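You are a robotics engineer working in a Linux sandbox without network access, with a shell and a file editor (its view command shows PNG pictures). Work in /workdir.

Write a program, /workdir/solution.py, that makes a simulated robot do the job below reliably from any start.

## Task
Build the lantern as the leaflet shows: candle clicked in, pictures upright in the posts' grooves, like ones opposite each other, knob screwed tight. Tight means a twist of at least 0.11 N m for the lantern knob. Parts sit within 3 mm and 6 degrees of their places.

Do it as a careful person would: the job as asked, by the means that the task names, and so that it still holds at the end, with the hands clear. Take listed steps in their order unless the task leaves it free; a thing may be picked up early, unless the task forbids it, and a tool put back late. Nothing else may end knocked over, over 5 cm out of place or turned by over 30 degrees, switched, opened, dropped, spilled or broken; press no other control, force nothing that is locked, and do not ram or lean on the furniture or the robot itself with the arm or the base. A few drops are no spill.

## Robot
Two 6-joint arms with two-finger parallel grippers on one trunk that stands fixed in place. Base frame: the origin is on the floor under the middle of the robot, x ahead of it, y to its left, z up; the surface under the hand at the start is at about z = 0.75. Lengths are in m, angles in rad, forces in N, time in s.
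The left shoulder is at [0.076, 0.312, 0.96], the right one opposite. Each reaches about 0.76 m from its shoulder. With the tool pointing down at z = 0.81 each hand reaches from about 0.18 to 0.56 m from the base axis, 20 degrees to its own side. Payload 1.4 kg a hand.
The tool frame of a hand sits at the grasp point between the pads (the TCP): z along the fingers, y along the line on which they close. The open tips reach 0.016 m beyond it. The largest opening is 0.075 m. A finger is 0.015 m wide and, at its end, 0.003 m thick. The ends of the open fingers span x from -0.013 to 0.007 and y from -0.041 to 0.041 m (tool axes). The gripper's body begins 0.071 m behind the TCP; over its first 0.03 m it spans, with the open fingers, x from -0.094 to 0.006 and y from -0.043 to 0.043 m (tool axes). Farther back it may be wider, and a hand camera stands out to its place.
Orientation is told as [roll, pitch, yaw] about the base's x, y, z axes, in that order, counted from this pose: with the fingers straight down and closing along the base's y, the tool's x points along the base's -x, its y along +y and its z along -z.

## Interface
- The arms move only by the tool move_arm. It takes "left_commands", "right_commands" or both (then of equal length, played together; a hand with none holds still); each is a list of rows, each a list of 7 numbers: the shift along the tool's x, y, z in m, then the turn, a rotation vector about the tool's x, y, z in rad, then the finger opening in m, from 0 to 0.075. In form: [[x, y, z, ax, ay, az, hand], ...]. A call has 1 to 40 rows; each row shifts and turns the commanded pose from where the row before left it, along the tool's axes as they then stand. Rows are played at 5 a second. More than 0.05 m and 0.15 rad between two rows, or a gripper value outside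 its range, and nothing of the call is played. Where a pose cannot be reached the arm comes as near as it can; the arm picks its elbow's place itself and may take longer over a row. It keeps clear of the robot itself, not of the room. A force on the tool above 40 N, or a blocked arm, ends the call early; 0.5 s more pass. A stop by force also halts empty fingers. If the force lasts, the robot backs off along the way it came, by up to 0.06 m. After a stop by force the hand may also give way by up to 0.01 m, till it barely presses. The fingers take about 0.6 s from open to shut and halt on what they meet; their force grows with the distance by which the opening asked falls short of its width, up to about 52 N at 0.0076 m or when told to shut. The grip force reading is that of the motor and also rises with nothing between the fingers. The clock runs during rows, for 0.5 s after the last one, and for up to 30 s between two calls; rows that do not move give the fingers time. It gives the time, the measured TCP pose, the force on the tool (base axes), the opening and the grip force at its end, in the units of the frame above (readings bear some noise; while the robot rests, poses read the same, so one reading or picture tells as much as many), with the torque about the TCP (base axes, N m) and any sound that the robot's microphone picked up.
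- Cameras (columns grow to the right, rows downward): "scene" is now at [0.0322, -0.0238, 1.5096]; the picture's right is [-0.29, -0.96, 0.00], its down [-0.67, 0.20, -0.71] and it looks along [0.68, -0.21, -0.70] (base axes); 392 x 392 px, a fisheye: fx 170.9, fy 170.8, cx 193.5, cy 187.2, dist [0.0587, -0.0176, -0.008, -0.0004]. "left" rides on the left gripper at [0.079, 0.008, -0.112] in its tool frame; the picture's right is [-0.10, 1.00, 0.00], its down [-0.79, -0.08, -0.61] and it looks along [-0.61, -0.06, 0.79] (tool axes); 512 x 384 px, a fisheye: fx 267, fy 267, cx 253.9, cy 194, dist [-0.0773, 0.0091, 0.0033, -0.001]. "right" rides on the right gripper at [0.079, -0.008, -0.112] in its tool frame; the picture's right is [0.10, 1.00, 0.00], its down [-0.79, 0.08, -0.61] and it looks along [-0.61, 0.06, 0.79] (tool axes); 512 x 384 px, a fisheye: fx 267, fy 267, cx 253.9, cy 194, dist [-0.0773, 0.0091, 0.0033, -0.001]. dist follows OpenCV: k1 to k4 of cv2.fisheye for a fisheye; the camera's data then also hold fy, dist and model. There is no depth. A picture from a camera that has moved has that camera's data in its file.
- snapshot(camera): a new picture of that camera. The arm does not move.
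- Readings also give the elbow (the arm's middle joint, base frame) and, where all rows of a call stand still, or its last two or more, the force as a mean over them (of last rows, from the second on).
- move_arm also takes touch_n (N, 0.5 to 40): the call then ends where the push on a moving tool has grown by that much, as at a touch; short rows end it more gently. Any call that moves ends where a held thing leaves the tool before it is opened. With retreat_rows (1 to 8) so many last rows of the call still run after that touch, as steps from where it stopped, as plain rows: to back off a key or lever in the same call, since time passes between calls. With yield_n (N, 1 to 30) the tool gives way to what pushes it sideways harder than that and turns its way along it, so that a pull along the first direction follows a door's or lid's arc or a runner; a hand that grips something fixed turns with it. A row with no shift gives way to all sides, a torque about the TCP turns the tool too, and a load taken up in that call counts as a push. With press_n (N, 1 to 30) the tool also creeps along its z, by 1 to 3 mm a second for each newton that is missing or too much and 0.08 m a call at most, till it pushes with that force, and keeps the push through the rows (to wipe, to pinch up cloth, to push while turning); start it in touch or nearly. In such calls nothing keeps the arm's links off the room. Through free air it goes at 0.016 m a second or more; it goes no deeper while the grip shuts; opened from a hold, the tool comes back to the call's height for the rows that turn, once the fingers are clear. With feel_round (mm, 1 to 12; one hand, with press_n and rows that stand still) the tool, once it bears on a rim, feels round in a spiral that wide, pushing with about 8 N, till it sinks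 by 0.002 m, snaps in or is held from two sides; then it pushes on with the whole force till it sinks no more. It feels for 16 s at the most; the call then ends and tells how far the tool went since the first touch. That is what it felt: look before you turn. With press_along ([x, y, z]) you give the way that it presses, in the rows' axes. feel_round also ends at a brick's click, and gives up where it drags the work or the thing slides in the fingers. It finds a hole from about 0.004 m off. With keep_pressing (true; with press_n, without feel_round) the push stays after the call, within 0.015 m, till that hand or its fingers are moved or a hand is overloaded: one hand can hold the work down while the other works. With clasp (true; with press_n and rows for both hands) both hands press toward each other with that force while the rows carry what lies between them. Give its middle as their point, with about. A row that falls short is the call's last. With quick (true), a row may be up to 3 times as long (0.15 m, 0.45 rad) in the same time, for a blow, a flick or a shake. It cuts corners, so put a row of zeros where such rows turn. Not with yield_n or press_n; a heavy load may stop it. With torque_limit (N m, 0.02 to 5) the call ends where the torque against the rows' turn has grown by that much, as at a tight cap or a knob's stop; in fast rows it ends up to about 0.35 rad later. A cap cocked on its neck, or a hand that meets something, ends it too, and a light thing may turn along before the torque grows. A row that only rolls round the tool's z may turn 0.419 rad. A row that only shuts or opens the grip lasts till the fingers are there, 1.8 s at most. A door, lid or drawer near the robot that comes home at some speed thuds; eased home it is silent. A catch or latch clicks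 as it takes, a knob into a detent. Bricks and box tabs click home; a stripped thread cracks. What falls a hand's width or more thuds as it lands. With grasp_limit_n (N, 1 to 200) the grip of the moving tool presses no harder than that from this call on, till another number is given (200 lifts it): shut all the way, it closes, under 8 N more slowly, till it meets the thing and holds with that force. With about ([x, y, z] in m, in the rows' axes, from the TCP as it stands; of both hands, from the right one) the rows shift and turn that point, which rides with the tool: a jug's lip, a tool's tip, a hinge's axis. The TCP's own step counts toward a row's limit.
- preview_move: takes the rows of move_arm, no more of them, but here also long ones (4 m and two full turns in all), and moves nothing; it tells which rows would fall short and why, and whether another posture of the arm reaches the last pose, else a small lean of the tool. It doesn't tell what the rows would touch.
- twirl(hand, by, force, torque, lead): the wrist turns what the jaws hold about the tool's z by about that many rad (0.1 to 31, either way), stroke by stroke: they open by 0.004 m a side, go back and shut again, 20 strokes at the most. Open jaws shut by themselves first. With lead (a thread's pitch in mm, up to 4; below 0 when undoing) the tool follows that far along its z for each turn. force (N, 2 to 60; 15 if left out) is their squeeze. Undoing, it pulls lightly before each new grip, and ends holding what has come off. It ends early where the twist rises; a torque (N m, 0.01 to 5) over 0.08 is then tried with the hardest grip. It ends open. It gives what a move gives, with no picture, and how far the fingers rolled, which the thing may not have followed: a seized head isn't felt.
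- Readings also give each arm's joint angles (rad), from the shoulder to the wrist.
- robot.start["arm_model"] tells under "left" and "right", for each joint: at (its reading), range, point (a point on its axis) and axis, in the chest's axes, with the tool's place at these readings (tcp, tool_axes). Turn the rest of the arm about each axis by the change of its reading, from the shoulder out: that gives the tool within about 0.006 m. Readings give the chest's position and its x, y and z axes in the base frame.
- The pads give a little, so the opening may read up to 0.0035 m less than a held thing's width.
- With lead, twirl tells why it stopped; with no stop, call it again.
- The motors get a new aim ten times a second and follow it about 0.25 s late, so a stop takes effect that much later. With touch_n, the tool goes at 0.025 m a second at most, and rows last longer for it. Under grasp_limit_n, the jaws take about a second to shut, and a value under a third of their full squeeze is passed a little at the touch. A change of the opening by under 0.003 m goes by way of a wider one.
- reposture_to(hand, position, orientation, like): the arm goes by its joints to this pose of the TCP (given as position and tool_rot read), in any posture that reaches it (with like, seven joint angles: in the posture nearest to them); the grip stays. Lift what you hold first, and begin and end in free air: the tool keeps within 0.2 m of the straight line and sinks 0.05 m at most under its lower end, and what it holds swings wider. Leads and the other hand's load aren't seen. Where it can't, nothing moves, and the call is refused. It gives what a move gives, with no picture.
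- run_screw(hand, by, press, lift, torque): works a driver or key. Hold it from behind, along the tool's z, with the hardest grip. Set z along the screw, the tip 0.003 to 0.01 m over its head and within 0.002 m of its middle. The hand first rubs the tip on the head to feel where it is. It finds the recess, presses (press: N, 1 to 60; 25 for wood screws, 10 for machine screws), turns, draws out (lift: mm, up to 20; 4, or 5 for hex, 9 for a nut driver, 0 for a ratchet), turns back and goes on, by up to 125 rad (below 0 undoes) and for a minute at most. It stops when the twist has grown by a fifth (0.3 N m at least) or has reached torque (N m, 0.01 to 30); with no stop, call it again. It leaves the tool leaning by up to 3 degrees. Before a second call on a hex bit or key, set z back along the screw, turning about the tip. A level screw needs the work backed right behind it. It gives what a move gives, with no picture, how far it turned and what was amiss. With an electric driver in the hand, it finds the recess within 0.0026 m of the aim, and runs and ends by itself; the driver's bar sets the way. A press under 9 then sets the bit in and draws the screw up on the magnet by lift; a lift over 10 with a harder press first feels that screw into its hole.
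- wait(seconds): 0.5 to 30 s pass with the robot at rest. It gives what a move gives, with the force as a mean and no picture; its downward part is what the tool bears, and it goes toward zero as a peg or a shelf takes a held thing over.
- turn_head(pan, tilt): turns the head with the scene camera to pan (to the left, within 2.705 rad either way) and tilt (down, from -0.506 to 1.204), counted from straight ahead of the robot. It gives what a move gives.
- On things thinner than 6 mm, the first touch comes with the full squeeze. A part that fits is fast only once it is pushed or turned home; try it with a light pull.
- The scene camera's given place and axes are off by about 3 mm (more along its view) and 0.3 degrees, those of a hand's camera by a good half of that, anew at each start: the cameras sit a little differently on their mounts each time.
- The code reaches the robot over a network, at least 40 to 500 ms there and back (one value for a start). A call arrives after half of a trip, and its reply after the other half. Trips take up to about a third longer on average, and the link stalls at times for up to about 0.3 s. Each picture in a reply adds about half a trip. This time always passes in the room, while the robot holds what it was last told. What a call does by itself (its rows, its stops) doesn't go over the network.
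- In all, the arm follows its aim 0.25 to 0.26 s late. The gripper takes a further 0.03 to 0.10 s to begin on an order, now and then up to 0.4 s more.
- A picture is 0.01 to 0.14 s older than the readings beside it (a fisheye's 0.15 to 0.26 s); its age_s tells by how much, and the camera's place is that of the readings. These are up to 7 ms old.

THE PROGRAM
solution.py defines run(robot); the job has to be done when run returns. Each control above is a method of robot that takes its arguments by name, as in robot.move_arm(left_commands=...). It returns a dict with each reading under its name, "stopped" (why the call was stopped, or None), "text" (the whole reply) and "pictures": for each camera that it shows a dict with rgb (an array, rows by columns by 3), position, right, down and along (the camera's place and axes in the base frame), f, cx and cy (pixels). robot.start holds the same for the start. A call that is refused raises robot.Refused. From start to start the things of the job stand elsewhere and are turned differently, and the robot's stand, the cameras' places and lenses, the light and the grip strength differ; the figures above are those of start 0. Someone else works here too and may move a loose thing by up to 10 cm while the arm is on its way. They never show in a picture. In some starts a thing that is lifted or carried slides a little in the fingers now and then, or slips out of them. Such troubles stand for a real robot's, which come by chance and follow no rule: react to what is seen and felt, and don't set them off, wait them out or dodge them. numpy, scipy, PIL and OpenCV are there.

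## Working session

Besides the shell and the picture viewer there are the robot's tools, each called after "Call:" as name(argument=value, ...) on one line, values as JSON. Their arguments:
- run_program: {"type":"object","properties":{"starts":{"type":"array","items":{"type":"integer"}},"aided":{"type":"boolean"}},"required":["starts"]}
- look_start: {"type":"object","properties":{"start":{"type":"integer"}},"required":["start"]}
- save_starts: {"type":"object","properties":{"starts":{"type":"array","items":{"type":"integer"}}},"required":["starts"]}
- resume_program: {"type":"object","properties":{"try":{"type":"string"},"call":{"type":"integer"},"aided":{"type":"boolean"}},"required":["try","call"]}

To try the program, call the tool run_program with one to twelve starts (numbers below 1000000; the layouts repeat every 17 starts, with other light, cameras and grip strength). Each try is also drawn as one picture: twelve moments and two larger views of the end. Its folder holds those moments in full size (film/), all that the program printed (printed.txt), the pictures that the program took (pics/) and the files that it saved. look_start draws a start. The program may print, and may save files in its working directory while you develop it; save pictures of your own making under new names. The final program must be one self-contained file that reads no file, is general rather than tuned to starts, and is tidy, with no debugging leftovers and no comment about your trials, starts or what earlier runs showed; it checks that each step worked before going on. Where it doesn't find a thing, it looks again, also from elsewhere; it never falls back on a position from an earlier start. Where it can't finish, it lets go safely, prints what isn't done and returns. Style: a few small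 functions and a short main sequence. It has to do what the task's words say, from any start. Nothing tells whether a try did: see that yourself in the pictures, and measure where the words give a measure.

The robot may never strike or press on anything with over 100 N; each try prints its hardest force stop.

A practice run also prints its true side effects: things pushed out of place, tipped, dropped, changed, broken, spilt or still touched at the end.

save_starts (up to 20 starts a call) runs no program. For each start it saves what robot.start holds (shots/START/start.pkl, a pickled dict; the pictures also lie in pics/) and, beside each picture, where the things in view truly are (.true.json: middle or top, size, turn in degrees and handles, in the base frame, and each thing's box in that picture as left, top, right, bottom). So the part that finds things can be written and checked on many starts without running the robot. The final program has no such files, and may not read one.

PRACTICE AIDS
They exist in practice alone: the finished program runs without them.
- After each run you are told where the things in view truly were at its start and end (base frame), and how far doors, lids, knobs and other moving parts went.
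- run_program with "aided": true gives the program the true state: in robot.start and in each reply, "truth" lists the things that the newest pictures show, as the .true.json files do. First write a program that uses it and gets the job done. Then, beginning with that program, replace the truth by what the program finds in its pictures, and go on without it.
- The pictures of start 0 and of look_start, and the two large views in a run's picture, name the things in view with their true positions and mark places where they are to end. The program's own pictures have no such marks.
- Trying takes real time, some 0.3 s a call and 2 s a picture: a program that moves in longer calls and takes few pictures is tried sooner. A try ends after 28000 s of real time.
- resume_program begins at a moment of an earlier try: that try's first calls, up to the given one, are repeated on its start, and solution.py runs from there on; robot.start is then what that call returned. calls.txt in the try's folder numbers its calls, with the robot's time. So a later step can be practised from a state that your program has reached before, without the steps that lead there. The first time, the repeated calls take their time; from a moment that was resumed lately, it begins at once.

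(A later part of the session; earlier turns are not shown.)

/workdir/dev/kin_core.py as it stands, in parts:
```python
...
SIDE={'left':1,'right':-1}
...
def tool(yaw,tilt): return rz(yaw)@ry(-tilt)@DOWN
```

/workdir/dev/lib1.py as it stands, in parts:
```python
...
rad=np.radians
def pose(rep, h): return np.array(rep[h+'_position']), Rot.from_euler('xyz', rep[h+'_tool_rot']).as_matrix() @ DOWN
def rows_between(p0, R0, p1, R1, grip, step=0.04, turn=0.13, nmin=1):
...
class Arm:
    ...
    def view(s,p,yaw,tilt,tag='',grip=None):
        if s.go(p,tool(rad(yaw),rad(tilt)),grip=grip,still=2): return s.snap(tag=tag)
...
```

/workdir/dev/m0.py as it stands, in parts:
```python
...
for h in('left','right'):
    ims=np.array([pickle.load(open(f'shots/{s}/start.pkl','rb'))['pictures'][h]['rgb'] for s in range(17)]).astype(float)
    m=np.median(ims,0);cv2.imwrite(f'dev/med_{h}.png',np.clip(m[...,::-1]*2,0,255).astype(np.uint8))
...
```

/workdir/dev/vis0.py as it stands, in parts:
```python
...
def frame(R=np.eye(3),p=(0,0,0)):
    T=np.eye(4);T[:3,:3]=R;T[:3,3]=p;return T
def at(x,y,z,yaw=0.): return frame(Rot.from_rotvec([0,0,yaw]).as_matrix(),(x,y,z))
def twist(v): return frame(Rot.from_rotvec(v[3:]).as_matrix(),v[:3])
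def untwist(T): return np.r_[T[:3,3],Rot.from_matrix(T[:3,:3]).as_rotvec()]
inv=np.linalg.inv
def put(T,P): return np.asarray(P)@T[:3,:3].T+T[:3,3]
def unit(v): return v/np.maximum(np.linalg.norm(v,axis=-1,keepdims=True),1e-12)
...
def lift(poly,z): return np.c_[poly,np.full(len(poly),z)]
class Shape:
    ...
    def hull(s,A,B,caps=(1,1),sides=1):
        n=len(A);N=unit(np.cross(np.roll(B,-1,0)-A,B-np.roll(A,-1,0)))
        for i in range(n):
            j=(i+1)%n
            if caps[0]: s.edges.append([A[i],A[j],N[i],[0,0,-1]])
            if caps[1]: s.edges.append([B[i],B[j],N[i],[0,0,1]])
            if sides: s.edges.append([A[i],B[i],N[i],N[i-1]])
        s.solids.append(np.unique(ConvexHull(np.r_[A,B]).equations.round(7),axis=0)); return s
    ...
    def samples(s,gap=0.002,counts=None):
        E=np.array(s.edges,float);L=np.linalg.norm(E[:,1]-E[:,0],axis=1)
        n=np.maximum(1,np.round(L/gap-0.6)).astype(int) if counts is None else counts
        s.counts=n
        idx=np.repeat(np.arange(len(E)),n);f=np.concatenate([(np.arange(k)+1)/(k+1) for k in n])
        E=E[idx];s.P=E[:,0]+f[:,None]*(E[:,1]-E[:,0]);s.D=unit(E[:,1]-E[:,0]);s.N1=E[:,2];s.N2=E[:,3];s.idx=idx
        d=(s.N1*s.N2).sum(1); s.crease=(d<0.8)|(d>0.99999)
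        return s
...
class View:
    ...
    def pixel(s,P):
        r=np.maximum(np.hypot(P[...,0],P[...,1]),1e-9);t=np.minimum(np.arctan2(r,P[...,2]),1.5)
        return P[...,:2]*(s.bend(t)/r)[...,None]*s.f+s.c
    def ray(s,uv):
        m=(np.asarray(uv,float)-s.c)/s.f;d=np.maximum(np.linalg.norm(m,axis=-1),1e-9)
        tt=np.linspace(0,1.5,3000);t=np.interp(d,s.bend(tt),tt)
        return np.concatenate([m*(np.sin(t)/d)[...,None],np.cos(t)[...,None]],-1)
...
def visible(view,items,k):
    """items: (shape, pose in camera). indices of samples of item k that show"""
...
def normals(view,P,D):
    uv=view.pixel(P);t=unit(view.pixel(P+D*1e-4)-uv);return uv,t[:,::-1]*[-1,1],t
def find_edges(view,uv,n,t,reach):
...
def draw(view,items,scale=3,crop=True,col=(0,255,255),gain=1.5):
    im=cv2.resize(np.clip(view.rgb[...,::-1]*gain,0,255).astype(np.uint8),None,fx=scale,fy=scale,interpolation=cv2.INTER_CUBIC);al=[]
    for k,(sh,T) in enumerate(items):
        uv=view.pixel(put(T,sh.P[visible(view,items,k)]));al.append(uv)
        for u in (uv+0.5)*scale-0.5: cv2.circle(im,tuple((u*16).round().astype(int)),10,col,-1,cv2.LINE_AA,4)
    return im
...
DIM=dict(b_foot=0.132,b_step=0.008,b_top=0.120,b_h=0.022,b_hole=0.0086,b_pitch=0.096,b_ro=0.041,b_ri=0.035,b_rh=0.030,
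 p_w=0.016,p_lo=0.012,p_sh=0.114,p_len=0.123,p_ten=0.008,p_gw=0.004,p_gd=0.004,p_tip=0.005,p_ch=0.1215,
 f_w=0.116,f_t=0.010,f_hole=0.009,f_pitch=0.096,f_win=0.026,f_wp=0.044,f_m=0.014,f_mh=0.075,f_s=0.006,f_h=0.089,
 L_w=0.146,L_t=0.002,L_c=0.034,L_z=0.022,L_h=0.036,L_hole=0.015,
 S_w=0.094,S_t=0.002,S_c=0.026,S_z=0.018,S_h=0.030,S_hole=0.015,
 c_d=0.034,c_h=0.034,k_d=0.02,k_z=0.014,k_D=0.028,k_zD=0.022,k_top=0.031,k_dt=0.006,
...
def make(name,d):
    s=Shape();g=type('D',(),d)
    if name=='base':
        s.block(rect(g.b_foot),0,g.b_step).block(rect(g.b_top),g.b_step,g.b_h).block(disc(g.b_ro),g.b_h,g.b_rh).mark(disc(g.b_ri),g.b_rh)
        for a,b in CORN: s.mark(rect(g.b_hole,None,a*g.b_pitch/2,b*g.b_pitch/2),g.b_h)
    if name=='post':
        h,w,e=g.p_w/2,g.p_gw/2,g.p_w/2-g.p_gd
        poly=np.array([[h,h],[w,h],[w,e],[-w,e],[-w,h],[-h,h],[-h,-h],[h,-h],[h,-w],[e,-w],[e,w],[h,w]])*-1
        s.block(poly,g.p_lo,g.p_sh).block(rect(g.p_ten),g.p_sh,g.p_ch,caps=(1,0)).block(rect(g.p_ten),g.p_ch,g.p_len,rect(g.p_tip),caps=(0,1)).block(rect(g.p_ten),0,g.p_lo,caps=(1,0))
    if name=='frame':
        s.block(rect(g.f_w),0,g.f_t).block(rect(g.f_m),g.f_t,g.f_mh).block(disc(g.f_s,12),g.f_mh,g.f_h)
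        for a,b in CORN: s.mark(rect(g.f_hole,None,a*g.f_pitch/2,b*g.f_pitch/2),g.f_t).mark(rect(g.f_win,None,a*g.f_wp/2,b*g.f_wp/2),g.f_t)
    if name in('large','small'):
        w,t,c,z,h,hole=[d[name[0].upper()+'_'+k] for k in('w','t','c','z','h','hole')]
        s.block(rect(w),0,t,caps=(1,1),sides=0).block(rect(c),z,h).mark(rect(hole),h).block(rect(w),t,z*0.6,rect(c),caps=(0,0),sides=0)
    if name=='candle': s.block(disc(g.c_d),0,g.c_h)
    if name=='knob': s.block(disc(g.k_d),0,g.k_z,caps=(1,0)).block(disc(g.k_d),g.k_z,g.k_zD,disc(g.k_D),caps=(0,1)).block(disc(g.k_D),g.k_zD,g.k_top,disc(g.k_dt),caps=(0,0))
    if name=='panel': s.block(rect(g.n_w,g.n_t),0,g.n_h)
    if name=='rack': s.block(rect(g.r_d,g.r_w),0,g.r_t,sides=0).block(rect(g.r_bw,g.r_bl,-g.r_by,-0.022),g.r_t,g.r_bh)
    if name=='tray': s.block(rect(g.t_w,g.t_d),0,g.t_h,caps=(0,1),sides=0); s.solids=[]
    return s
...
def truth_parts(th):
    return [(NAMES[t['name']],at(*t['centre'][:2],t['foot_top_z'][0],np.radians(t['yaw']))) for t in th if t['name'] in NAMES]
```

View /workdir/dev/a.png

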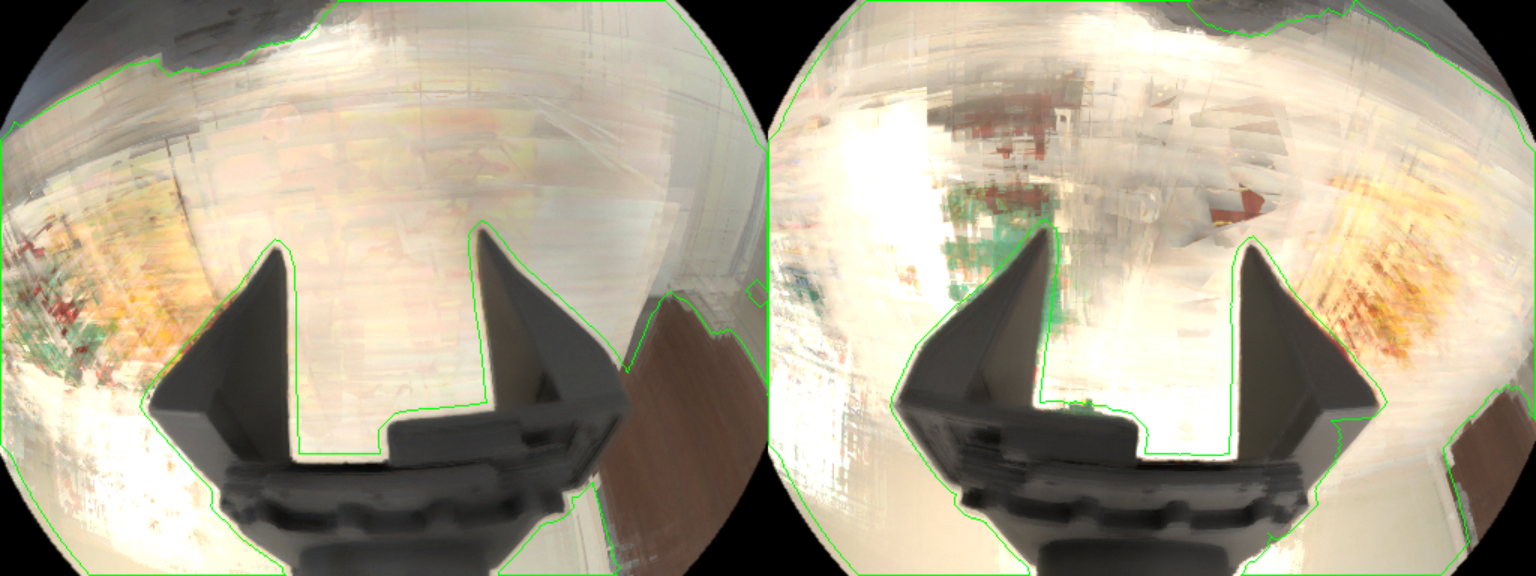

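```bash
cd /workdir; cat > dev/m1.py <<'E'
from vis0 import *
DOWN=np.diag([-1.,1,-1])
for s in range(17):
    st=pickle.load(open(f'shots/{s}/start.pkl','rb'));out=[]
    for h in('left','right'):
        v=View(st['pictures'][h]);T=frame(Rot.from_euler('xyz',st[h+'_tool_rot']).as_matrix()@DOWN,st[h+'_position'])
        M=inv(T)@v.T
        out+=[(M[:3,3]*1000).round(1),np.degrees(Rot.from_matrix(M[:3,:3]).as_euler('ZYX')).round(2)]
        if h=='left':
            g=v.img.mean(2)
            def edge(row,a,b): 
                d=np.abs(np.gradient(g[row,a:b]));j=d.argmax();return a+j
            out+=[[int(edge(200,180,205)),int(edge(200,310,335)),int(edge(290,180,215)),int(280+np.abs(np.gradient(g[280:325,230])).argmax())],v.f,v.c]
    print(s,*out)
E
python3 dev/m1.py; python3 - <<'E'
import cv2,numpy as np
a=cv2.imread('/workdir/runs/004_start1/pics/090_right.png')[::-1,::-1][70:220,220:350]
b=cv2.imread('/workdir/runs/004_start1/pics/093_right.png')[::-1,::-1][70:220,190:320]
c=cv2.imread('/workdir/runs/004_start1/pics/096_left.png')[::-1,::-1][90:240,190:320]
im=np.hstack([a,b,c]);im=(255*(im/255.)**0.5*1.3).clip(0,255).astype(np.uint8)
cv2.imwrite('/workdir/dev/a.png',cv2.resize(im,None,fx=3.5,fy=3.5,interpolation=cv2.INTER_CUBIC))
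E
```

```text
0 [  79.8    8.3 -112.8] [ 95.66  -0.03 -37.65] [188, 321, 190, 309] [267. 267.] [253.9 194. ] [  78.8   -6.6 -111.4] [ 84.46   0.01 -37.73]
1 [  80.1    7.9 -113.5] [ 95.59  -0.   -37.74] [192, 321, 194, 305] [267. 267.] [253.9 194. ] [  79.1   -6.5 -111. ] [ 84.44   0.   -37.71]
2 [  77.9    7.6 -113.2] [ 95.61   0.03 -37.79] [194, 324, 196, 315] [267. 267.] [253.9 194. ] [  78.6   -8.9 -110.8] [ 84.46  -0.06 -37.75]
3 [  79.6    8.6 -113.3] [ 95.63   0.04 -37.63] [192, 323, 194, 309] [267. 267.] [253.9 194. ] [  78.3   -6.9 -111.4] [ 84.48   0.04 -37.63]
4 [  78.2    7.1 -112.8] [ 95.55  -0.06 -37.81] [193, 326, 194, 307] [267. 267.] [253.9 194. ] [  79.1   -8.5 -111.5] [ 84.33  -0.08 -37.76]
5 [  79.2    8.6 -113.3] [ 95.54  -0.05 -37.67] [191, 321, 192, 307] [267. 267.] [253.9 194. ] [  78.2   -7.7 -111.4] [ 84.32  -0.05 -37.68]
6 [  78.5    6.5 -113.1] [ 95.47   0.1  -37.73] [191, 322, 193, 309] [267. 267.] [253.9 194. ] [  79.7   -8.3 -110.9] [ 84.35  -0.01 -37.79]
7 [  80.     7.8 -113.3] [ 95.61   0.04 -37.76] [191, 321, 193, 310] [267. 267.] [253.9 194. ] [  79.2   -6.7 -111. ] [ 84.35   0.03 -37.82]
8 [  78.9    8.4 -112.9] [ 95.67   0.06 -37.72] [189, 319, 190, 304] [267. 267.] [253.9 194. ] [  78.6   -7.5 -111.4] [ 84.46   0.06 -37.87]
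9 [  78.6    8.6 -113.1] [ 95.57  -0.02 -37.78] [193, 322, 193, 310] [267. 267.] [253.9 194. ] [  78.    -7.6 -111.2] [ 84.43  -0.08 -37.82]
10 [  78.6    6.5 -113.1] [ 95.6    0.07 -37.77] [193, 323, 194, 313] [267. 267.] [253.9 194. ] [  79.9   -8.7 -111.1] [ 84.41   0.12 -37.71]
11 [  78.3    6.8 -113.2] [ 95.64   0.06 -37.68] [192, 322, 198, 306] [267. 267.] [253.9 194. ] [  79.6   -8.6 -111.1] [ 84.39   0.08 -37.71]
12 [  79.5    8.4 -113. ] [ 95.65   0.04 -37.82] [186, 319, 188, 307] [267. 267.] [253.9 194. ] [  78.4   -6.9 -111. ] [ 84.35   0.03 -37.8 ]
13 [  78.6    7.3 -112.8] [ 95.54   0.07 -37.65] [192, 320, 194, 306] [267. 267.] [253.9 194. ] [  78.9   -8.2 -111.5] [ 84.47   0.   -37.6 ]
14 [  79.3    8.3 -112.6] [ 95.55   0.09 -37.79] [190, 321, 192, 307] [267. 267.] [253.9 194. ] [  78.4   -7.4 -111.6] [ 84.36   0.11 -37.8 ]
15 [  78.1    8.  -113.2] [ 95.62  -0.02 -37.7 ] [187, 319, 189, 305] [267. 267.] [253.9 194. ] [  78.7   -8.6 -111.6] [ 84.5   -0.01 -37.68]
16 [  78.5    7.1 -112.7] [ 95.59   0.03 -37.74] [187, 320, 189, 310] [267. 267.] [253.9 194. ] [  79.8   -8.5 -110.9] [ 84.41  -0.01 -37.74]
```

View /workdir/dev/a.png

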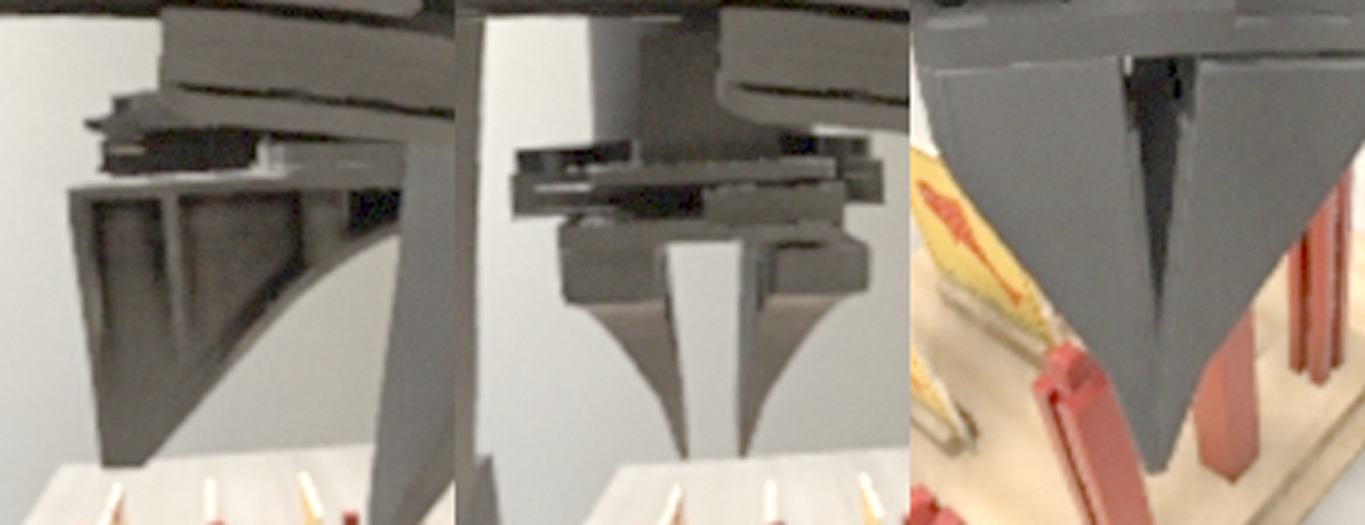

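```bash
cd /workdir; cat >> dev/vis0.py <<'E'
DOWN=np.diag([-1.,1,-1]);SIDE={'left':1,'right':-1}
def mount(h):
    s=SIDE[h]; return frame(Rot.from_euler('ZYX',[90+5.6*s,0,-37.73],degrees=True).as_matrix(),(0.079,0.0077*s,-0.1122))
def reading(rep,h): return frame(Rot.from_euler('xyz',rep[h+'_tool_rot']).as_matrix()@DOWN,rep[h+'_position'])
FING=dict(z0=0.016,z1=-0.005,z2=-0.03,z3=-0.055,z4=-0.069,
 n0=0.005,n1=0.006,n2=0.007,n3=0.009,n4=0.010, f0=-0.008,f1=-0.025,f2=-0.046,f3=-0.075,f4=-0.094,
 o0=0.003,o1=0.008,o2=0.016,o3=0.026,o4=0.028,i0=0,i1=0,i2=0,i3=0.00,i4=0.00)
DIM.update(FING)
def make_finger(d,sg):
    s=Shape()
    def ring(k):
        n,f,o,i=[d[c+str(k)] for c in'nfoi']
        P=np.array([[n,o],[f,o],[f,i],[n,i]])
        return lift(P if sg>0 else (P*[1,-1])[::-1],d['z%d'%k])
    for k in range(4): s.hull(ring(k+1),ring(k),caps=(0,k==0))
    return s
_make=make
def make(name,d):
    if name=='fingP': return make_finger(d,1)
    if name=='fingN': return make_finger(d,-1)
    return _make(name,d)
def bundle(views,parts,free,dim,reaches,campri=(0.01,0.1),partpri=(0.001,0.01),verbose=True,dimpri=0.004,silonly=False):
    """views: list of View with .T (world pose), parts: list of [name,T]; view.parts optional subset"""
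    names=sorted({n for n,_ in parts});T0=[v.T0 if hasattr(v,'T0') else v.T.copy() for v in views];P0=[p[2] if len(p)>2 else p[1].copy() for p in parts];d0=dict(dim)
    nv,npart=len(views),len(parts);N=6*nv+6*npart+len(free)
    for reach in reaches:
        sh={n:make(n,dim).samples() for n in names}
        dP={n:[(make(n,{**dim,k:dim[k]+1e-4}).samples(counts=sh[n].counts).P-sh[n].P)/1e-4 for k in free] for n in names}
        H=np.zeros((N,N));g=np.zeros(N);stat={}
        for a,v in enumerate(views):
            ids=getattr(v,'parts',range(npart));Ti=inv(v.T)
            items=[(sh[parts[k][0]],Ti@parts[k][1]) for k in ids];v.items=items
            for kk,k in enumerate(ids):
                s,T=items[kk];i=visible(v,items,kk);name=parts[k][0]
                if silonly: V=unit(inv(T)[:3,3]-s.P[i]);i=i[(V*s.N1[i]).sum(1)*(V*s.N2[i]).sum(1)<0]
                if len(i)<5: continue
                P=put(T,s.P[i]);uv,n,t=normals(v,P,s.D[i]@T[:3,:3].T);off,w=find_edges(v,uv,n,t,reach)
                G=np.stack([((v.pixel(P+e*1e-5)-uv)*n).sum(1)/1e-5 for e in np.eye(3)],1)
                w=w/(1+(off/(0.25*reach))**2)*(0.2 if name in('tray','rack') else 1)/4
                Gl=G@T[:3,:3]
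                J=np.c_[-G,-np.cross(P,G),Gl,np.cross(s.P[i],Gl),np.array([(d[i]*Gl).sum(1) for d in dP[name]]).reshape(len(free),len(i)).T]
                ix=np.r_[6*a:6*a+6,6*nv+6*k:6*nv+6*k+6,N-len(free):N].astype(int)
                H[np.ix_(ix,ix)]+=J.T@(J*w[:,None]);g[ix]+=J.T@(w*off)
                stat.setdefault(name,[]).extend(np.abs(off[w>0.01]))
        pri=np.r_[np.tile(np.repeat(campri,3),nv),np.concatenate([[partpri[0],partpri[0],0.0002,*([0.02]*2 if n in('panel',) else [0.003]*2 if n=='post' else [1e-4]*2),partpri[1]] if not n.startswith('fing') else [1e-6]*6 for n,*_ in parts]),[dimpri]*len(free)]
        r0=np.r_[np.concatenate([untwist(inv(a)@v.T) for a,v in zip(T0,views)]),np.concatenate([untwist(inv(a)@p[1]) for a,p in zip(P0,parts)]),[dim[k]-d0[k] for k in free]]
        x=np.linalg.solve(H+np.diag(pri**-2),g-r0/pri**2)
        for a,v in enumerate(views): v.T=v.T@twist(x[6*a:6*a+6])
        for k,p in enumerate(parts): p[1]=p[1]@twist(x[6*nv+6*k:6*nv+6*k+6])
        for j,k in enumerate(free): dim[k]+=x[N-len(free)+j]
    if verbose:
        sd=np.sqrt(np.diag(inv(H+np.diag(pri**-2))))
        print({k:round(float(np.median(v)),2) for k,v in stat.items()})
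        print(' '.join(f'{k}={dim[k]*1000:.2f}({sd[N-len(free)+j]*1000:.2f})' for j,k in enumerate(free)))
def load_dim():
    try: DIM.update(json.load(open('/workdir/dev/dim.json')))
    except FileNotFoundError: pass
def save_dim(): json.dump(DIM,open('/workdir/dev/dim.json','w'))
E
cat > dev/m2.py <<'E'
from vis0 import *
views=[];parts=[['fingP',at(0,0.0375,0)],['fingN',at(0,-0.0375,0)]]
for s in range(17):
    st=pickle.load(open(f'shots/{s}/start.pkl','rb'))
    for h in('left','right'):
        v=View(st['pictures'][h]);v.T=mount(h);v.T0=v.T.copy();v.free[262:]=False;views.append(v)
free='z0 n0 n1 n2 n3 n4 f0 f1 f2 f3 o0 o1 o2 o3 o4'.split()
bundle(views,parts,free,DIM,[12,12,8,8,6,6,4,4,3,3,2,2],campri=(0.001,0.003),silonly=True,dimpri=0.003)
bundle(views,parts,free,DIM,[3,2,2,2,2],campri=(0.001,0.003),silonly=True,dimpri=0.003)
D=np.array([untwist(v.T@inv(v.T0)@at(0,0,0)) for v in views]);print(D[::2].mean(0)*1000,D[1::2].mean(0)*1000,D.std(0)*1000)
save_dim()
cv2.imwrite('dev/a.png',np.hstack([draw(v,v.items,2)[260:640,160:860] for v in views[4:6]]))
E
time python3 dev/m2.py
```

```text
{'fingP': 0.28, 'fingN': 0.3}
z0=14.98(0.41) n0=6.44(0.38) n1=3.87(0.59) n2=7.07(0.81) n3=9.74(0.61) n4=6.97(2.43) f0=-5.45(0.72) f1=-21.28(0.49) f2=-37.06(0.73) f3=-75.00(3.00) o0=2.77(0.30) o1=7.88(0.57) o2=14.07(0.93) o3=21.24(0.65) o4=22.20(1.68)
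{'fingP': 0.28, 'fingN': 0.3}
z0=14.94(0.41) n0=6.52(0.38) n1=3.87(0.60) n2=7.50(0.81) n3=9.98(0.61) n4=7.67(2.43) f0=-5.17(0.73) f1=-21.39(0.49) f2=-36.22(0.70) f3=-75.00(3.00) o0=2.73(0.30) o1=7.91(0.58) o2=13.59(0.92) o3=21.01(0.64) o4=21.73(1.68)
[-0.0286  0.8371  0.0834 -1.0071  0.0396 -0.5035] [ 0.012   0.4944 -0.0351 -0.3231 -0.0246 -0.4731] [1.355  0.9908 0.427  0.8346 1.0518 0.8705]
real	0m3.382s
user	0m3.595s
sys	0m0.176s
```

View /workdir/dev/a.png

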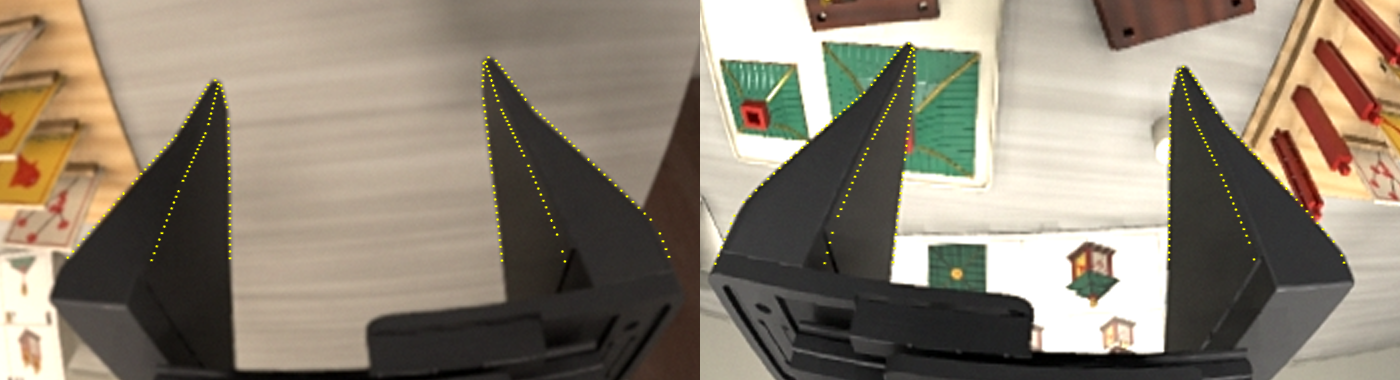

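```bash
cd /workdir; cat >> dev/vis0.py <<'E'
def mask_grip(v,M,opening,pad=4):
    m=np.zeros(v.rgb.shape[:2],np.uint8);d=DIM
    for sg in(1,-1):
        rings=[[[d[a+str(k)],sg*(opening/2+d[b+str(k)]),d['z%d'%k]] for a in'nf' for b in'oi'] for k in range(5)]
        for k in range(4):
            uv=v.pixel(put(inv(M),rings[k]+rings[k+1]));cv2.fillConvexPoly(m,cv2.convexHull(uv.round().astype(np.int32)),1)
    m[264:,95:420]=1
    m=cv2.dilate(m,cv2.getStructuringElement(cv2.MORPH_ELLIPSE,(2*pad+1,)*2))
    yy,xx=np.indices(m.shape);v.free=(m==0)&(np.hypot(xx-v.c[0],yy-v.c[1])<265)
def coarse(v,items,rng=30):
    """image shift that best lays the model's edges on the picture's"""
    g=cv2.GaussianBlur(v.img,(0,0),1.2);gx,gy=np.gradient(g,axis=1),np.gradient(g,axis=0);lv=g.mean(2)+20
    U=[];Nn=[]
    for k,(s,T) in enumerate(items):
        i=visible(v,items,k)[::2];uv,n,_=normals(v,put(T,s.P[i]),s.D[i]@T[:3,:3].T);U.append(uv);Nn.append(n)
    U=np.vstack(U);Nn=np.vstack(Nn);rays=v.ray(U);best=(-1,None)
    ang=(np.arctan2(Nn[:,1],Nn[:,0])/np.pi*8).round().astype(int)%8
    maps=np.array([np.linalg.norm(gx*np.cos(a)+gy*np.sin(a),axis=2) for a in np.arange(8)*np.pi/8]);maps=maps/(maps+0.08*lv)*v.free
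    st=2.5/267;r=np.arange(-rng/267,rng/267,st)
    for c in np.arange(-0.06,0.061,0.02):
        W=np.array([[a,b,c] for a in r for b in r]);Q=np.einsum('kij,nj->kni',Rot.from_rotvec(W).as_matrix(),rays)
        uv=v.pixel(Q).round().astype(int);sc=maps[ang[None],uv[...,1].clip(0,383),uv[...,0].clip(0,511)].mean(1)
        if sc.max()>best[0]: best=(sc.max(),W[sc.argmax()])
    return best
E
cat > dev/m3.py <<'E'
from vis0 import *
load_dim()
log=pickle.load(open('runs/004_start1/log.pkl','rb'))
th=json.load(open('shots/1/pics/000_scene.true.json'))['things']
parts=[[n,T,T.copy()] for n,T in truth_parts(th)]
views=[]
sh={n:make(n,DIM).samples() for n,*_ in parts}
for e in log:
    if e['kind']!='snap' or e['tag']=='closed': continue
    v=View(e['snap']['pictures'][e['h']]);v.h=e['h'];v.e=e;v.Tr=v.T.copy();v.T0=v.T.copy();mask_grip(v,mount(v.h),0.075,7)
    items=[(sh[n],inv(v.T)@T) for n,T,_ in parts if n not in('tray','knob')]
    sc,w=coarse(v,items);v.T=v.T@twist(np.r_[0,0,0,-w]);views.append(v)
    print(len(views)-1,v.h,e['tag'],round(sc,2),np.degrees(w).round(1),end=' | ')
bundle(views,parts,[],DIM,[8,8,6,6,4,4,3,3])
pickle.dump((views,parts),open('dev/b4.pkl','wb'))
def crop(v,ks,sc=3,size=(200,160)):
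    im=draw(v,v.items,sc);c=v.pixel(np.mean([put(v.items[k][1],v.items[k][0].P).mean(0) for k in ks],0))
    x=int(np.clip(c[0]-size[0]/2,0,512-size[0]));y=int(np.clip(c[1]-size[1]/2,0,384-size[1]))
    return im[y*sc:(y+size[1])*sc,x*sc:(x+size[0])*sc][::-1,::-1]
cv2.imwrite('dev/a.png',np.vstack([np.hstack([crop(views[4],[0]),crop(views[8],[9]),crop(views[11],[10])]),np.hstack([crop(views[20],[2,3]),crop(views[16],[13]),crop(views[23],[1,12])])]))
E
time python3 dev/m3.py
```

```text
0 right base 0.47 [-0.   2.7  3.4] | 1 right base 0.45 [0.5 2.7 2.3] | 2 right base 0.46 [-0.5  2.1  2.3] | 3 right base 0.39 [-2.7  2.1  3.4] | 4 right base 0.45 [ 1.6 -0.   2.3] | 5 right frame 0.56 [-1.1 -0.   1.1] | 6 right frame 0.6 [-1.1 -0.   1.1] | 7 right frame 0.62 [-0.5  0.5  3.4] | 8 right frame 0.58 [-1.6  0.5  2.3] | 9 right large 0.61 [-0.5 -0.   2.3] | 10 right large 0.54 [-2.1 -1.1  0. ] | 11 right large 0.57 [-0.5 -1.1 -1.1] | 12 right small 0.67 [-0.  -1.6  1.1] | 13 right small 0.71 [-1.6 -0.5  2.3] | 14 right small 0.65 [-1.6  1.1  3.4] | 15 right knob 0.57 [-0.5 -1.1  0. ] | 16 right knob 0.59 [-0.  -1.6  1.1] | 17 right knob 0.54 [-2.1 -1.6  0. ] | 18 left candle 0.37 [-1.1 -2.1  0. ] | 19 left candle 0.38 [-3.2 -1.6 -1.1] | 20 left post 0.39 [-3.8 -1.1  0. ] | 21 left post 0.46 [-1.6 -1.6 -1.1] | 22 left post 0.54 [-0.  -2.1 -1.1] | 23 left post 0.57 [-1.1 -2.7 -2.3] | 24 left panel 0.53 [-1.6 -0.5  1.1] | 25 left panel 0.49 [-1.6 -0.   2.3] | 26 right hand 0.53 [-2.1 -0.5 -1.1] | 27 right hand 0.53 [-2.1 -0.5 -1.1] | 28 right hand 0.52 [-2.1 -0.5 -1.1] | 29 right hand 0.52 [-2.1 -0.5 -1.1] | Traceback (most recent call last):
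  File "/workdir/dev/m3.py", line 14, in <module>
    bundle(views,parts,[],DIM,[8,8,6,6,4,4,3,3])
    ~~~~~~^^^^^^^^^^^^^^^^^^^^^^^^^^^^^^^^^^^^^^
  File "/workdir/dev/vis0.py", line 161, in bundle
    names=sorted({n for n,_ in parts});T0=[v.T0 if hasattr(v,'T0') else v.T.copy() for v in views];P0=[p[2] if len(p)>2 else p[1].copy() for p in parts];d0=dict(dim)
                        ^^^
ValueError: too many values to unpack (expected 2)

real	0m20.987s
user	0m19.639s
sys	0m1.528s
```

View /workdir/dev/a.png

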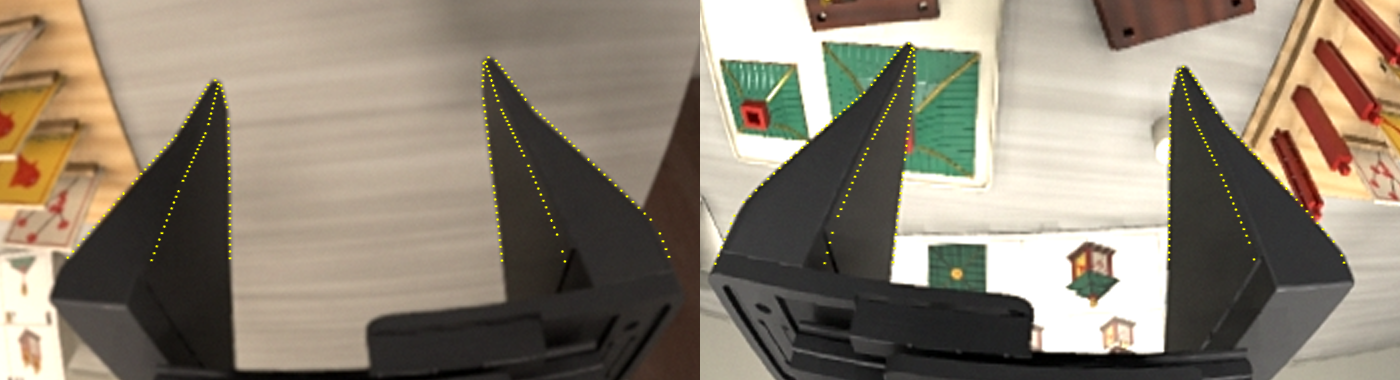

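```bash
cd /workdir; sed -i 's/names=sorted({n for n,_ in parts})/names=sorted({n for n,*_ in parts})/' dev/vis0.py
cat >> dev/vis0.py <<'E'
def crop(v,ks,sc=3,size=(200,160),gain=1.5):
    im=draw(v,v.items,sc,gain=gain);c=v.pixel(np.mean([put(v.items[k][1],v.items[k][0].P).mean(0) for k in ks],0))
    x=int(np.clip(c[0]-size[0]/2,0,512-size[0]));y=int(np.clip(c[1]-size[1]/2,0,384-size[1]))
    return im[y*sc:(y+size[1])*sc,x*sc:(x+size[0])*sc][::-1,::-1]
E
python3 - <<'E'
s=open('/workdir/dev/m3.py').read()
s=s[:s.index('bundle(views')].replace("    print(len(views)-1","    #print(len(views)-1")+'''bundle(views,parts,[],DIM,[12,12,8,8,6,6,4,4])
pickle.dump((views,parts),open('dev/b4.pkl','wb'))
'''
open('/workdir/dev/m3.py','w').write(s)
E
cat > dev/m4.py <<'E'
from vis0 import *
load_dim()
views,parts=pickle.load(open('dev/b4.pkl','rb'))
free='b_step b_top b_h b_hole b_pitch b_ro b_ri p_sh p_ten p_gw p_gd f_t f_hole f_pitch f_win f_wp f_m f_mh f_s L_t L_c L_z L_hole S_t S_c S_z S_hole c_h k_d k_z k_zD k_top r_t r_bw r_bl r_by'.split()
bundle(views,parts,free,DIM,[6,6,5,5,4,4,3,3,3,2,2,2])
pickle.dump((views,parts,DIM),open('dev/b4b.pkl','wb'))
cv2.imwrite('dev/a.png',np.vstack([np.hstack([crop(views[4],[0]),crop(views[8],[9]),crop(views[11],[10])]),np.hstack([crop(views[20],[2,3]),crop(views[16],[13]),crop(views[23],[1,12])])]))
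E
python3 dev/m3.py && time python3 dev/m4.py
```

```text
{'base': 0.46, 'post': 0.52, 'panel': 0.67, 'frame': 0.4, 'large': 0.27, 'small': 0.33, 'rack': 0.42, 'tray': 0.29, 'candle': 0.36, 'knob': 0.86}

{'base': 0.27, 'post': 0.31, 'panel': 0.39, 'frame': 0.2, 'large': 0.25, 'small': 0.3, 'rack': 0.22, 'tray': 0.2, 'candle': 0.23, 'knob': 0.39}
b_step=7.77(0.17) b_top=120.00(0.15) b_h=21.04(0.14) b_hole=7.62(0.29) b_pitch=92.42(0.30) b_ro=41.20(0.23) b_ri=36.61(0.30) p_sh=112.13(0.24) p_ten=6.77(0.24) p_gw=15.51(0.15) p_gd=5.69(0.31) f_t=11.10(0.16) f_hole=7.59(0.29) f_pitch=92.29(0.30) f_win=25.06(0.18) f_wp=43.13(0.18) f_m=13.59(0.17) f_mh=75.08(0.41) f_s=4.49(0.48) L_t=1.95(0.17) L_c=33.95(0.22) L_z=22.10(0.33) L_hole=14.58(0.33) S_t=0.96(0.22) S_c=25.84(0.30) S_z=17.88(0.47) S_hole=14.73(0.45) c_h=33.08(0.38) k_d=20.10(0.78) k_z=14.26(3.35) k_zD=26.22(0.77) k_top=31.61(3.29) r_t=5.08(0.32) r_bw=38.97(0.53) r_bl=204.76(1.23) r_by=-84.91(0.37)
real	0m25.685s
user	0m46.790s
sys	0m0.332s
```

View /workdir/dev/a.png

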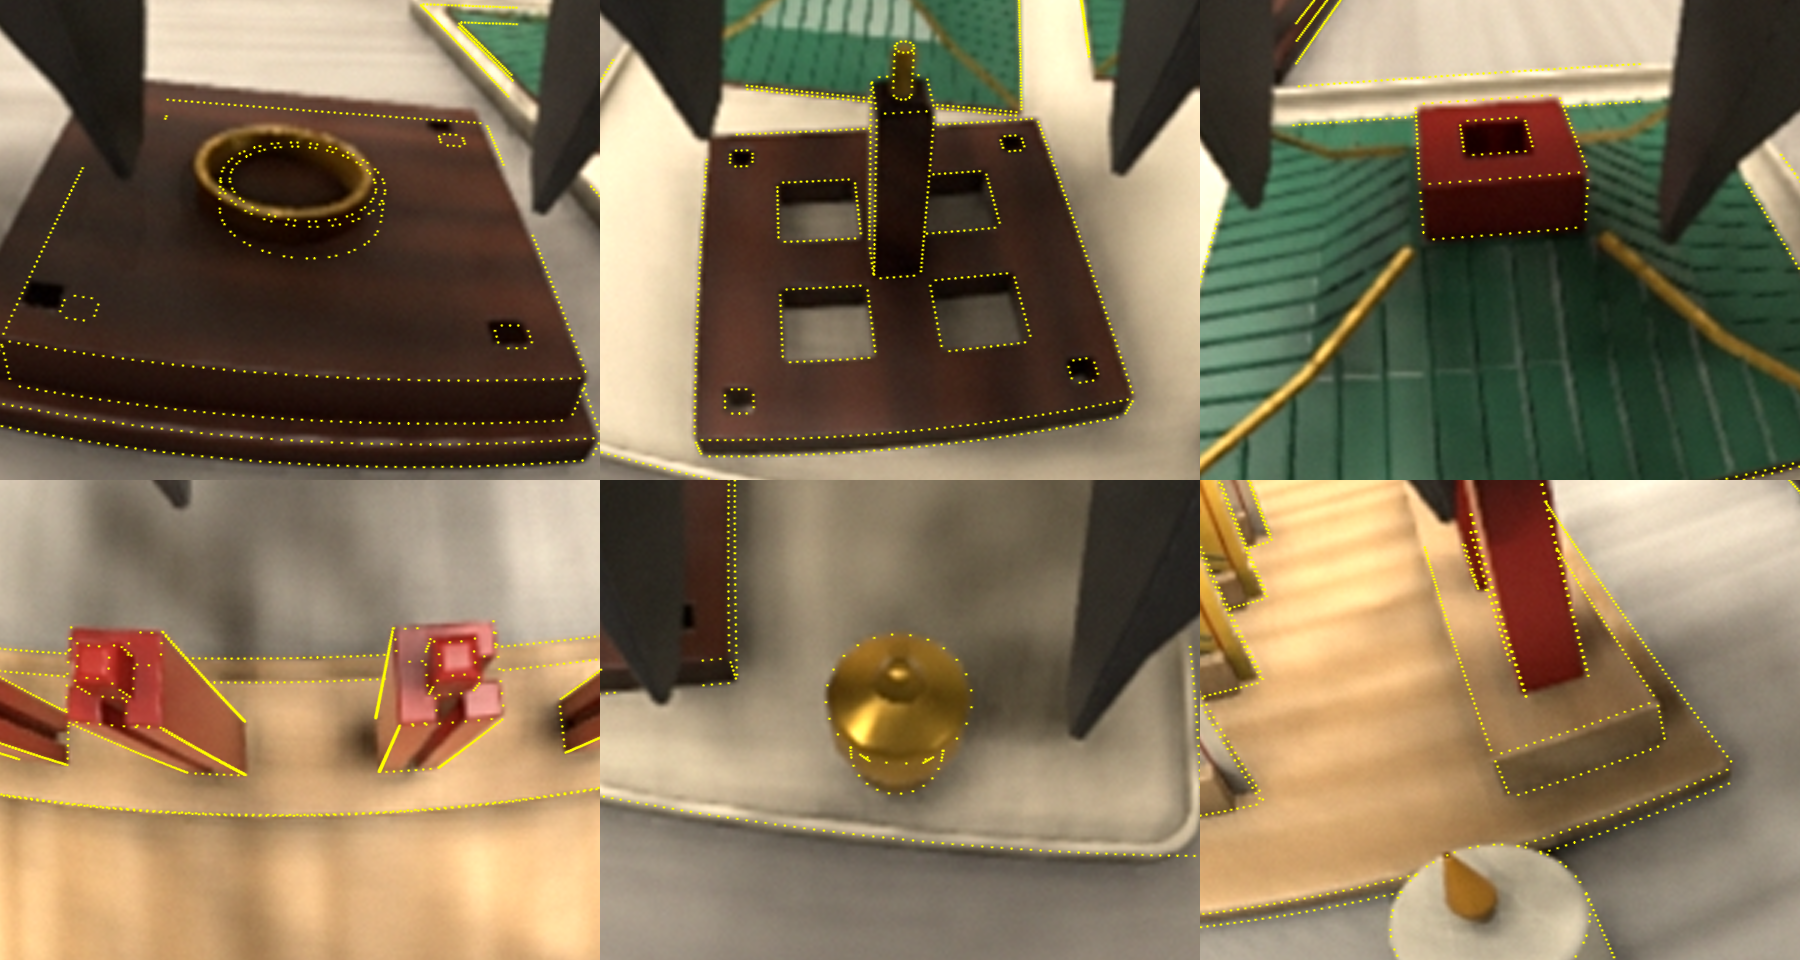

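```bash
cd /workdir; sed -i 's/\[e,w\],\[h,w\]\])\*-1/[e,w],[h,w]])/' dev/vis0.py
cat >> dev/vis0.py <<'E'
def score(v,items):
    out=[]
    for k,(s,T) in enumerate(items):
        i=visible(v,items,k)
        if len(i)<5: continue
        uv,n,t=normals(v,put(T,s.P[i]),s.D[i]@T[:3,:3].T);off,w=find_edges(v,uv,n,t,2);out.append(w*np.exp(-off**2/1.0))
    return np.concatenate(out).mean()
E
cat > dev/m5.py <<'E'
from vis0 import *
import copy
views,parts,D=pickle.load(open('dev/b4b.pkl','rb'));DIM.update(D);DIM.update(p_gw=0.004,p_gd=0.004,b_pitch=.092,f_pitch=.092,b_h=0.0215)
for i in range(5):
    best=None
    for k in range(12):
        v=copy.copy(views[i]);v.T=views[i].T@twist(np.random.randn(6)*[.004,.004,.004,.015,.015,.02]*(k>0));ps=copy.deepcopy(parts)
        bundle([v],ps,[],DIM,[10,8,6,4,3,2],verbose=False,partpri=(1e-5,1e-5));s=score(v,v.items)
        if best is None or s>best[0]: best=(s,v.T)
    views[i].T=best[1]
free='b_step b_top b_h b_hole b_pitch b_ro b_ri p_sh p_ten p_gw p_gd p_ch p_tip f_t f_hole f_pitch f_win f_wp f_m f_mh f_s L_t L_c L_z L_hole S_t S_c S_z S_hole c_h k_d k_zD r_t r_bw r_bl r_by'.split()
bundle(views,parts,free,DIM,[4,4,3,3,3,2,2,2,1.5,1.5])
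pickle.dump((views,parts,DIM),open('dev/b4c.pkl','wb'));save_dim()
for p in parts: print(p[0],(untwist(inv(p[2])@p[1])*[1e3,1e3,1e3,57.3,57.3,57.3]).round(1),end='; ')
print()
for i,v in enumerate(views):
    rd=reading(v.e['rep'],v.h);tool=v.T@inv(mount(v.h));
    print(i,v.h[0],round(score(v,v.items),2),np.array(v.e['rep'][v.h+'_joint angles'])[[0,1,3,4,5,6]].round(2),'dp',((tool[:3,3]-rd[:3,3])*1000).round(1),'dR(tool)',np.degrees(untwist(inv(rd)@tool)[3:]).round(1),'camoff',((v.Tr[:3,3]-(rd@mount(v.h))[:3,3])*1e3).round(1))
E
time python3 dev/m5.py
```

```text
{'base': 0.25, 'post': 0.32, 'panel': 0.33, 'frame': 0.18, 'large': 0.21, 'small': 0.28, 'rack': 0.19, 'tray': 0.16, 'candle': 0.21, 'knob': 0.36}
b_step=7.80(0.18) b_top=120.06(0.16) b_h=20.98(0.15) b_hole=7.60(0.30) b_pitch=92.38(0.31) b_ro=41.10(0.25) b_ri=36.78(0.32) p_sh=112.09(0.27) p_ten=6.76(0.26) p_gw=3.95(0.14) p_gd=3.80(0.66) p_ch=121.28(2.22) p_tip=5.84(0.58) f_t=11.09(0.16) f_hole=7.57(0.30) f_pitch=92.26(0.31) f_win=25.09(0.18) f_wp=43.14(0.19) f_m=13.59(0.18) f_mh=75.02(0.43) f_s=4.17(0.53) L_t=2.10(0.18) L_c=33.98(0.23) L_z=22.10(0.34) L_hole=14.59(0.35) S_t=0.86(0.23) S_c=25.84(0.32) S_z=17.94(0.49) S_hole=14.74(0.48) c_h=33.07(0.39) k_d=20.06(0.84) k_zD=26.41(0.81) r_t=5.17(0.35) r_bw=39.12(0.57) r_bl=205.54(1.25) r_by=-84.81(0.40)
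base [-0.4  0.4  0.3 -0.  -0.  -0.1]; post [ 0.2  0.2 -0.  -0.   0.   0.3]; post [ 0.2 -0.3 -0.  -0.  -0.  -0. ]; post [ 0.5  0.5 -0.   0.  -0.  -0.3]; post [-0.4 -0.7 -0.  -0.  -0.  -0.1]; panel [ 0.1 -2.4 -0.  -0.5 -0.5  0.2]; panel [-0.3  1.  -0.   1.4 -0.4  0.1]; panel [-0.6 -2.3 -0.1 -0.8 -0.8 -0. ]; panel [-0.6  2.   0.   1.8 -0.5 -0.2]; frame [ 0.4  0.5  0.1 -0.   0.   0. ]; large [ 0.8 -0.1 -0.1  0.  -0.  -0. ]; small [ 0.7 -0.2  0.   0.  -0.  -0.1]; candle [-0.2 -1.   0.   0.  -0.  -0. ]; knob [ 0.7 -0.3 -0.   0.   0.   0. ]; rack [-0.6  0.5 -0.   0.   0.   0.1]; tray [ 0.3 -0.7 -0.1  0.  -0.  -0.1]; 
0 r 0.4 [0.68 0.74 1.45 0.94 1.58 0.68] dp [ 4.  -9.9 -0.9] dR(tool) [ 2.6  2.3 -2.2] camoff [-0.1  0.9 -1.1]
1 r 0.42 [0.62 0.96 1.13 1.25 1.44 0.62] dp [ 5.4 -8.2  0.6] dR(tool) [ 2.4  2.1 -1.6] camoff [-0.2  1.3 -1. ]
2 r 0.41 [0.74 0.74 1.51 0.91 1.56 0.06] dp [  5.8 -10.5  -1.5] dR(tool) [ 0.4  3.5 -1.6] camoff [-0.3  1.2 -1.7]
3 r 0.38 [0.74 0.4  2.07 0.36 1.58 0.06] dp [  4.8 -12.   -5.7] dR(tool) [ 0.5  3.7 -1.9] camoff [-0.4  0.9 -1.7]
4 r 0.25 [0.97 0.48 1.92 0.6  2.06 1.28] dp [  3.2 -11.6   0.7] dR(tool) [ 2.1  0.1 -3.8] camoff [ 0.   1.5 -1.4]
5 r 0.4 [0.14 0.28 1.94 0.92 1.58 0.16] dp [ 1.1 -3.7  1. ] dR(tool) [ 0.7  3.1 -1.8] camoff [-0.2  1.2 -1.5]
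6 r 0.41 [ 0.34  0.38  1.88  1.08  1.69 -0.5 ] dp [ 4.3 -3.9  2.6] dR(tool) [-1.5  2.5 -2. ] camoff [-0.1  1.5 -1. ]
7 r 0.41 [0.1  0.13 2.15 0.87 1.58 0.96] dp [ 0.3 -1.9 -0.5] dR(tool) [ 2.9  1.4 -2.2] camoff [-0.3  1.6 -1.3]
8 r 0.37 [ 0.22 -0.24  2.48  0.57  1.64  0.23] dp [ 0.5 -4.4 -4.1] dR(tool) [ 0.8  3.2 -2. ] camoff [-0.   0.9 -1.2]
9 r 0.44 [0.18 0.85 1.24 1.03 1.58 0.18] dp [ 1.4 -2.9 -0.6] dR(tool) [ 0.7  3.1 -2.2] camoff [ 0.   1.1 -1.1]
10 r 0.43 [ 0.28  0.8   1.4   0.97  1.58 -1.1 ] dp [ 0.9 -4.9 -2.7] dR(tool) [-3.1  1.7 -1.7] camoff [ 0.1  1.1 -1.6]
11 r 0.38 [ 0.05  0.64  1.66  0.77  1.16 -1.31] dp [-0.6 -0.4 -3.7] dR(tool) [-3.2  0.8 -0.4] camoff [ 0.4  1.1 -1.3]
12 r 0.45 [-0.15  0.85  1.26  1.02  1.56 -0.16] dp [ 1.7  2.8 -0.2] dR(tool) [-0.8  3.1 -2.2] camoff [ 0.1  1.3 -0.9]
13 r 0.43 [-0.24  0.84  1.33  0.99  1.56  0.79] dp [-0.1  3.2 -1.8] dR(tool) [ 2.5  2.8 -2.4] camoff [-0.1  1.3 -1.2]
14 r 0.35 [-0.04  0.54  1.87  0.46  1.99  0.94] dp [-1.8 -1.3 -4.7] dR(tool) [ 3.3  2.1 -3.4] camoff [-0.1  1.2 -1.5]
15 r 0.4 [-0.22  0.29  2.26  0.58  1.58 -0.22] dp [1.4 1.6 0.8] dR(tool) [-0.7  2.8 -1.8] camoff [-0.2  1.2 -1.4]
16 r 0.39 [-0.24  0.23  2.38  0.55  1.58 -0.23] dp [ 1.7  3.5 -0. ] dR(tool) [-0.8  2.9 -2. ] camoff [-0.2  1.3 -1.3]
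17 r 0.32 [-0.33 -0.12  2.75  0.14  1.46 -0.3 ] dp [-0.   5.3 -5.9] dR(tool) [-1.   3.2 -1.5] camoff [ 0.5  0.9 -1.5]
18 l 0.17 [ 0.71  0.16  2.26  0.62  1.64 -0.33] dp [2.7 4.9 3.5] dR(tool) [-2.7  2.  -0.8] camoff [-0.9 -0.  -0.4]
19 l 0.31 [ 0.55 -0.18  2.74  0.2   1.38 -0.45] dp [-1.1 11.8 -1.9] dR(tool) [-1.9  3.2 -0.7] camoff [ 0.1 -0.3  0.3]
20 l 0.34 [ 0.69  0.58  1.53  1.09  1.58 -0.87] dp [4.1 8.1 4. ] dR(tool) [-0.7  2.8 -0.7] camoff [-1.3 -0.1  1.1]
21 l 0.32 [ 0.61  0.69  1.38  1.13  1.59 -0.45] dp [2.3 5.5 3.9] dR(tool) [-2.1  2.  -0.3] camoff [-1.1  0.5  1.1]
22 l 0.35 [0.46 0.53 1.49 1.19 1.6  0.44] dp [-0.2  3.9  3.1] dR(tool) [-2.9  0.2 -0.3] camoff [-1.1  0.2  0.9]
23 l 0.35 [ 0.83 -0.06  2.53  0.18  1.86  0.4 ] dp [-0.1 10.  -1. ] dR(tool) [-3.   0.2  0.4] camoff [-1.  -0.4  1.1]
24 l 0.37 [ 0.25  0.46  1.59  1.14  1.61 -1.31] dp [2.  4.1 5.4] dR(tool) [ 0.2  1.9 -0.4] camoff [-1.3  0.2  0.9]
25 l 0.33 [-0.07  0.34  1.81  0.98  1.13 -1.45] dp [-0.9  5.7  0.3] dR(tool) [ 1.2  2.1 -1.3] camoff [-1.3  0.5  1. ]
26 r 0.34 [ 0.49  0.18  1.8   0.81  0.87 -0.88] dp [ 3.1 -8.4 -3.9] dR(tool) [-1.6  2.1  0.4] camoff [-0.   1.4 -1.3]
27 r 0.34 [ 0.49  0.18  1.8   0.81  0.87 -0.88] dp [ 3.2 -7.9 -3.7] dR(tool) [-1.7  2.   0.2] camoff [ 0.3  1.8 -1.2]
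28 r 0.33 [ 0.49  0.18  1.8   0.81  0.87 -0.88] dp [ 3.4 -7.6 -3.5] dR(tool) [-1.7  1.9  0.1] camoff [ 0.5  2.3 -1. ]
29 r 0.33 [ 0.49  0.18  1.8   0.81  0.87 -0.88] dp [ 3.7 -7.  -3.3] dR(tool) [-1.7  1.9  0. ] camoff [ 0.9  2.6 -0.8]
real	0m58.617s
user	1m18.161s
sys	0m0.539s
```

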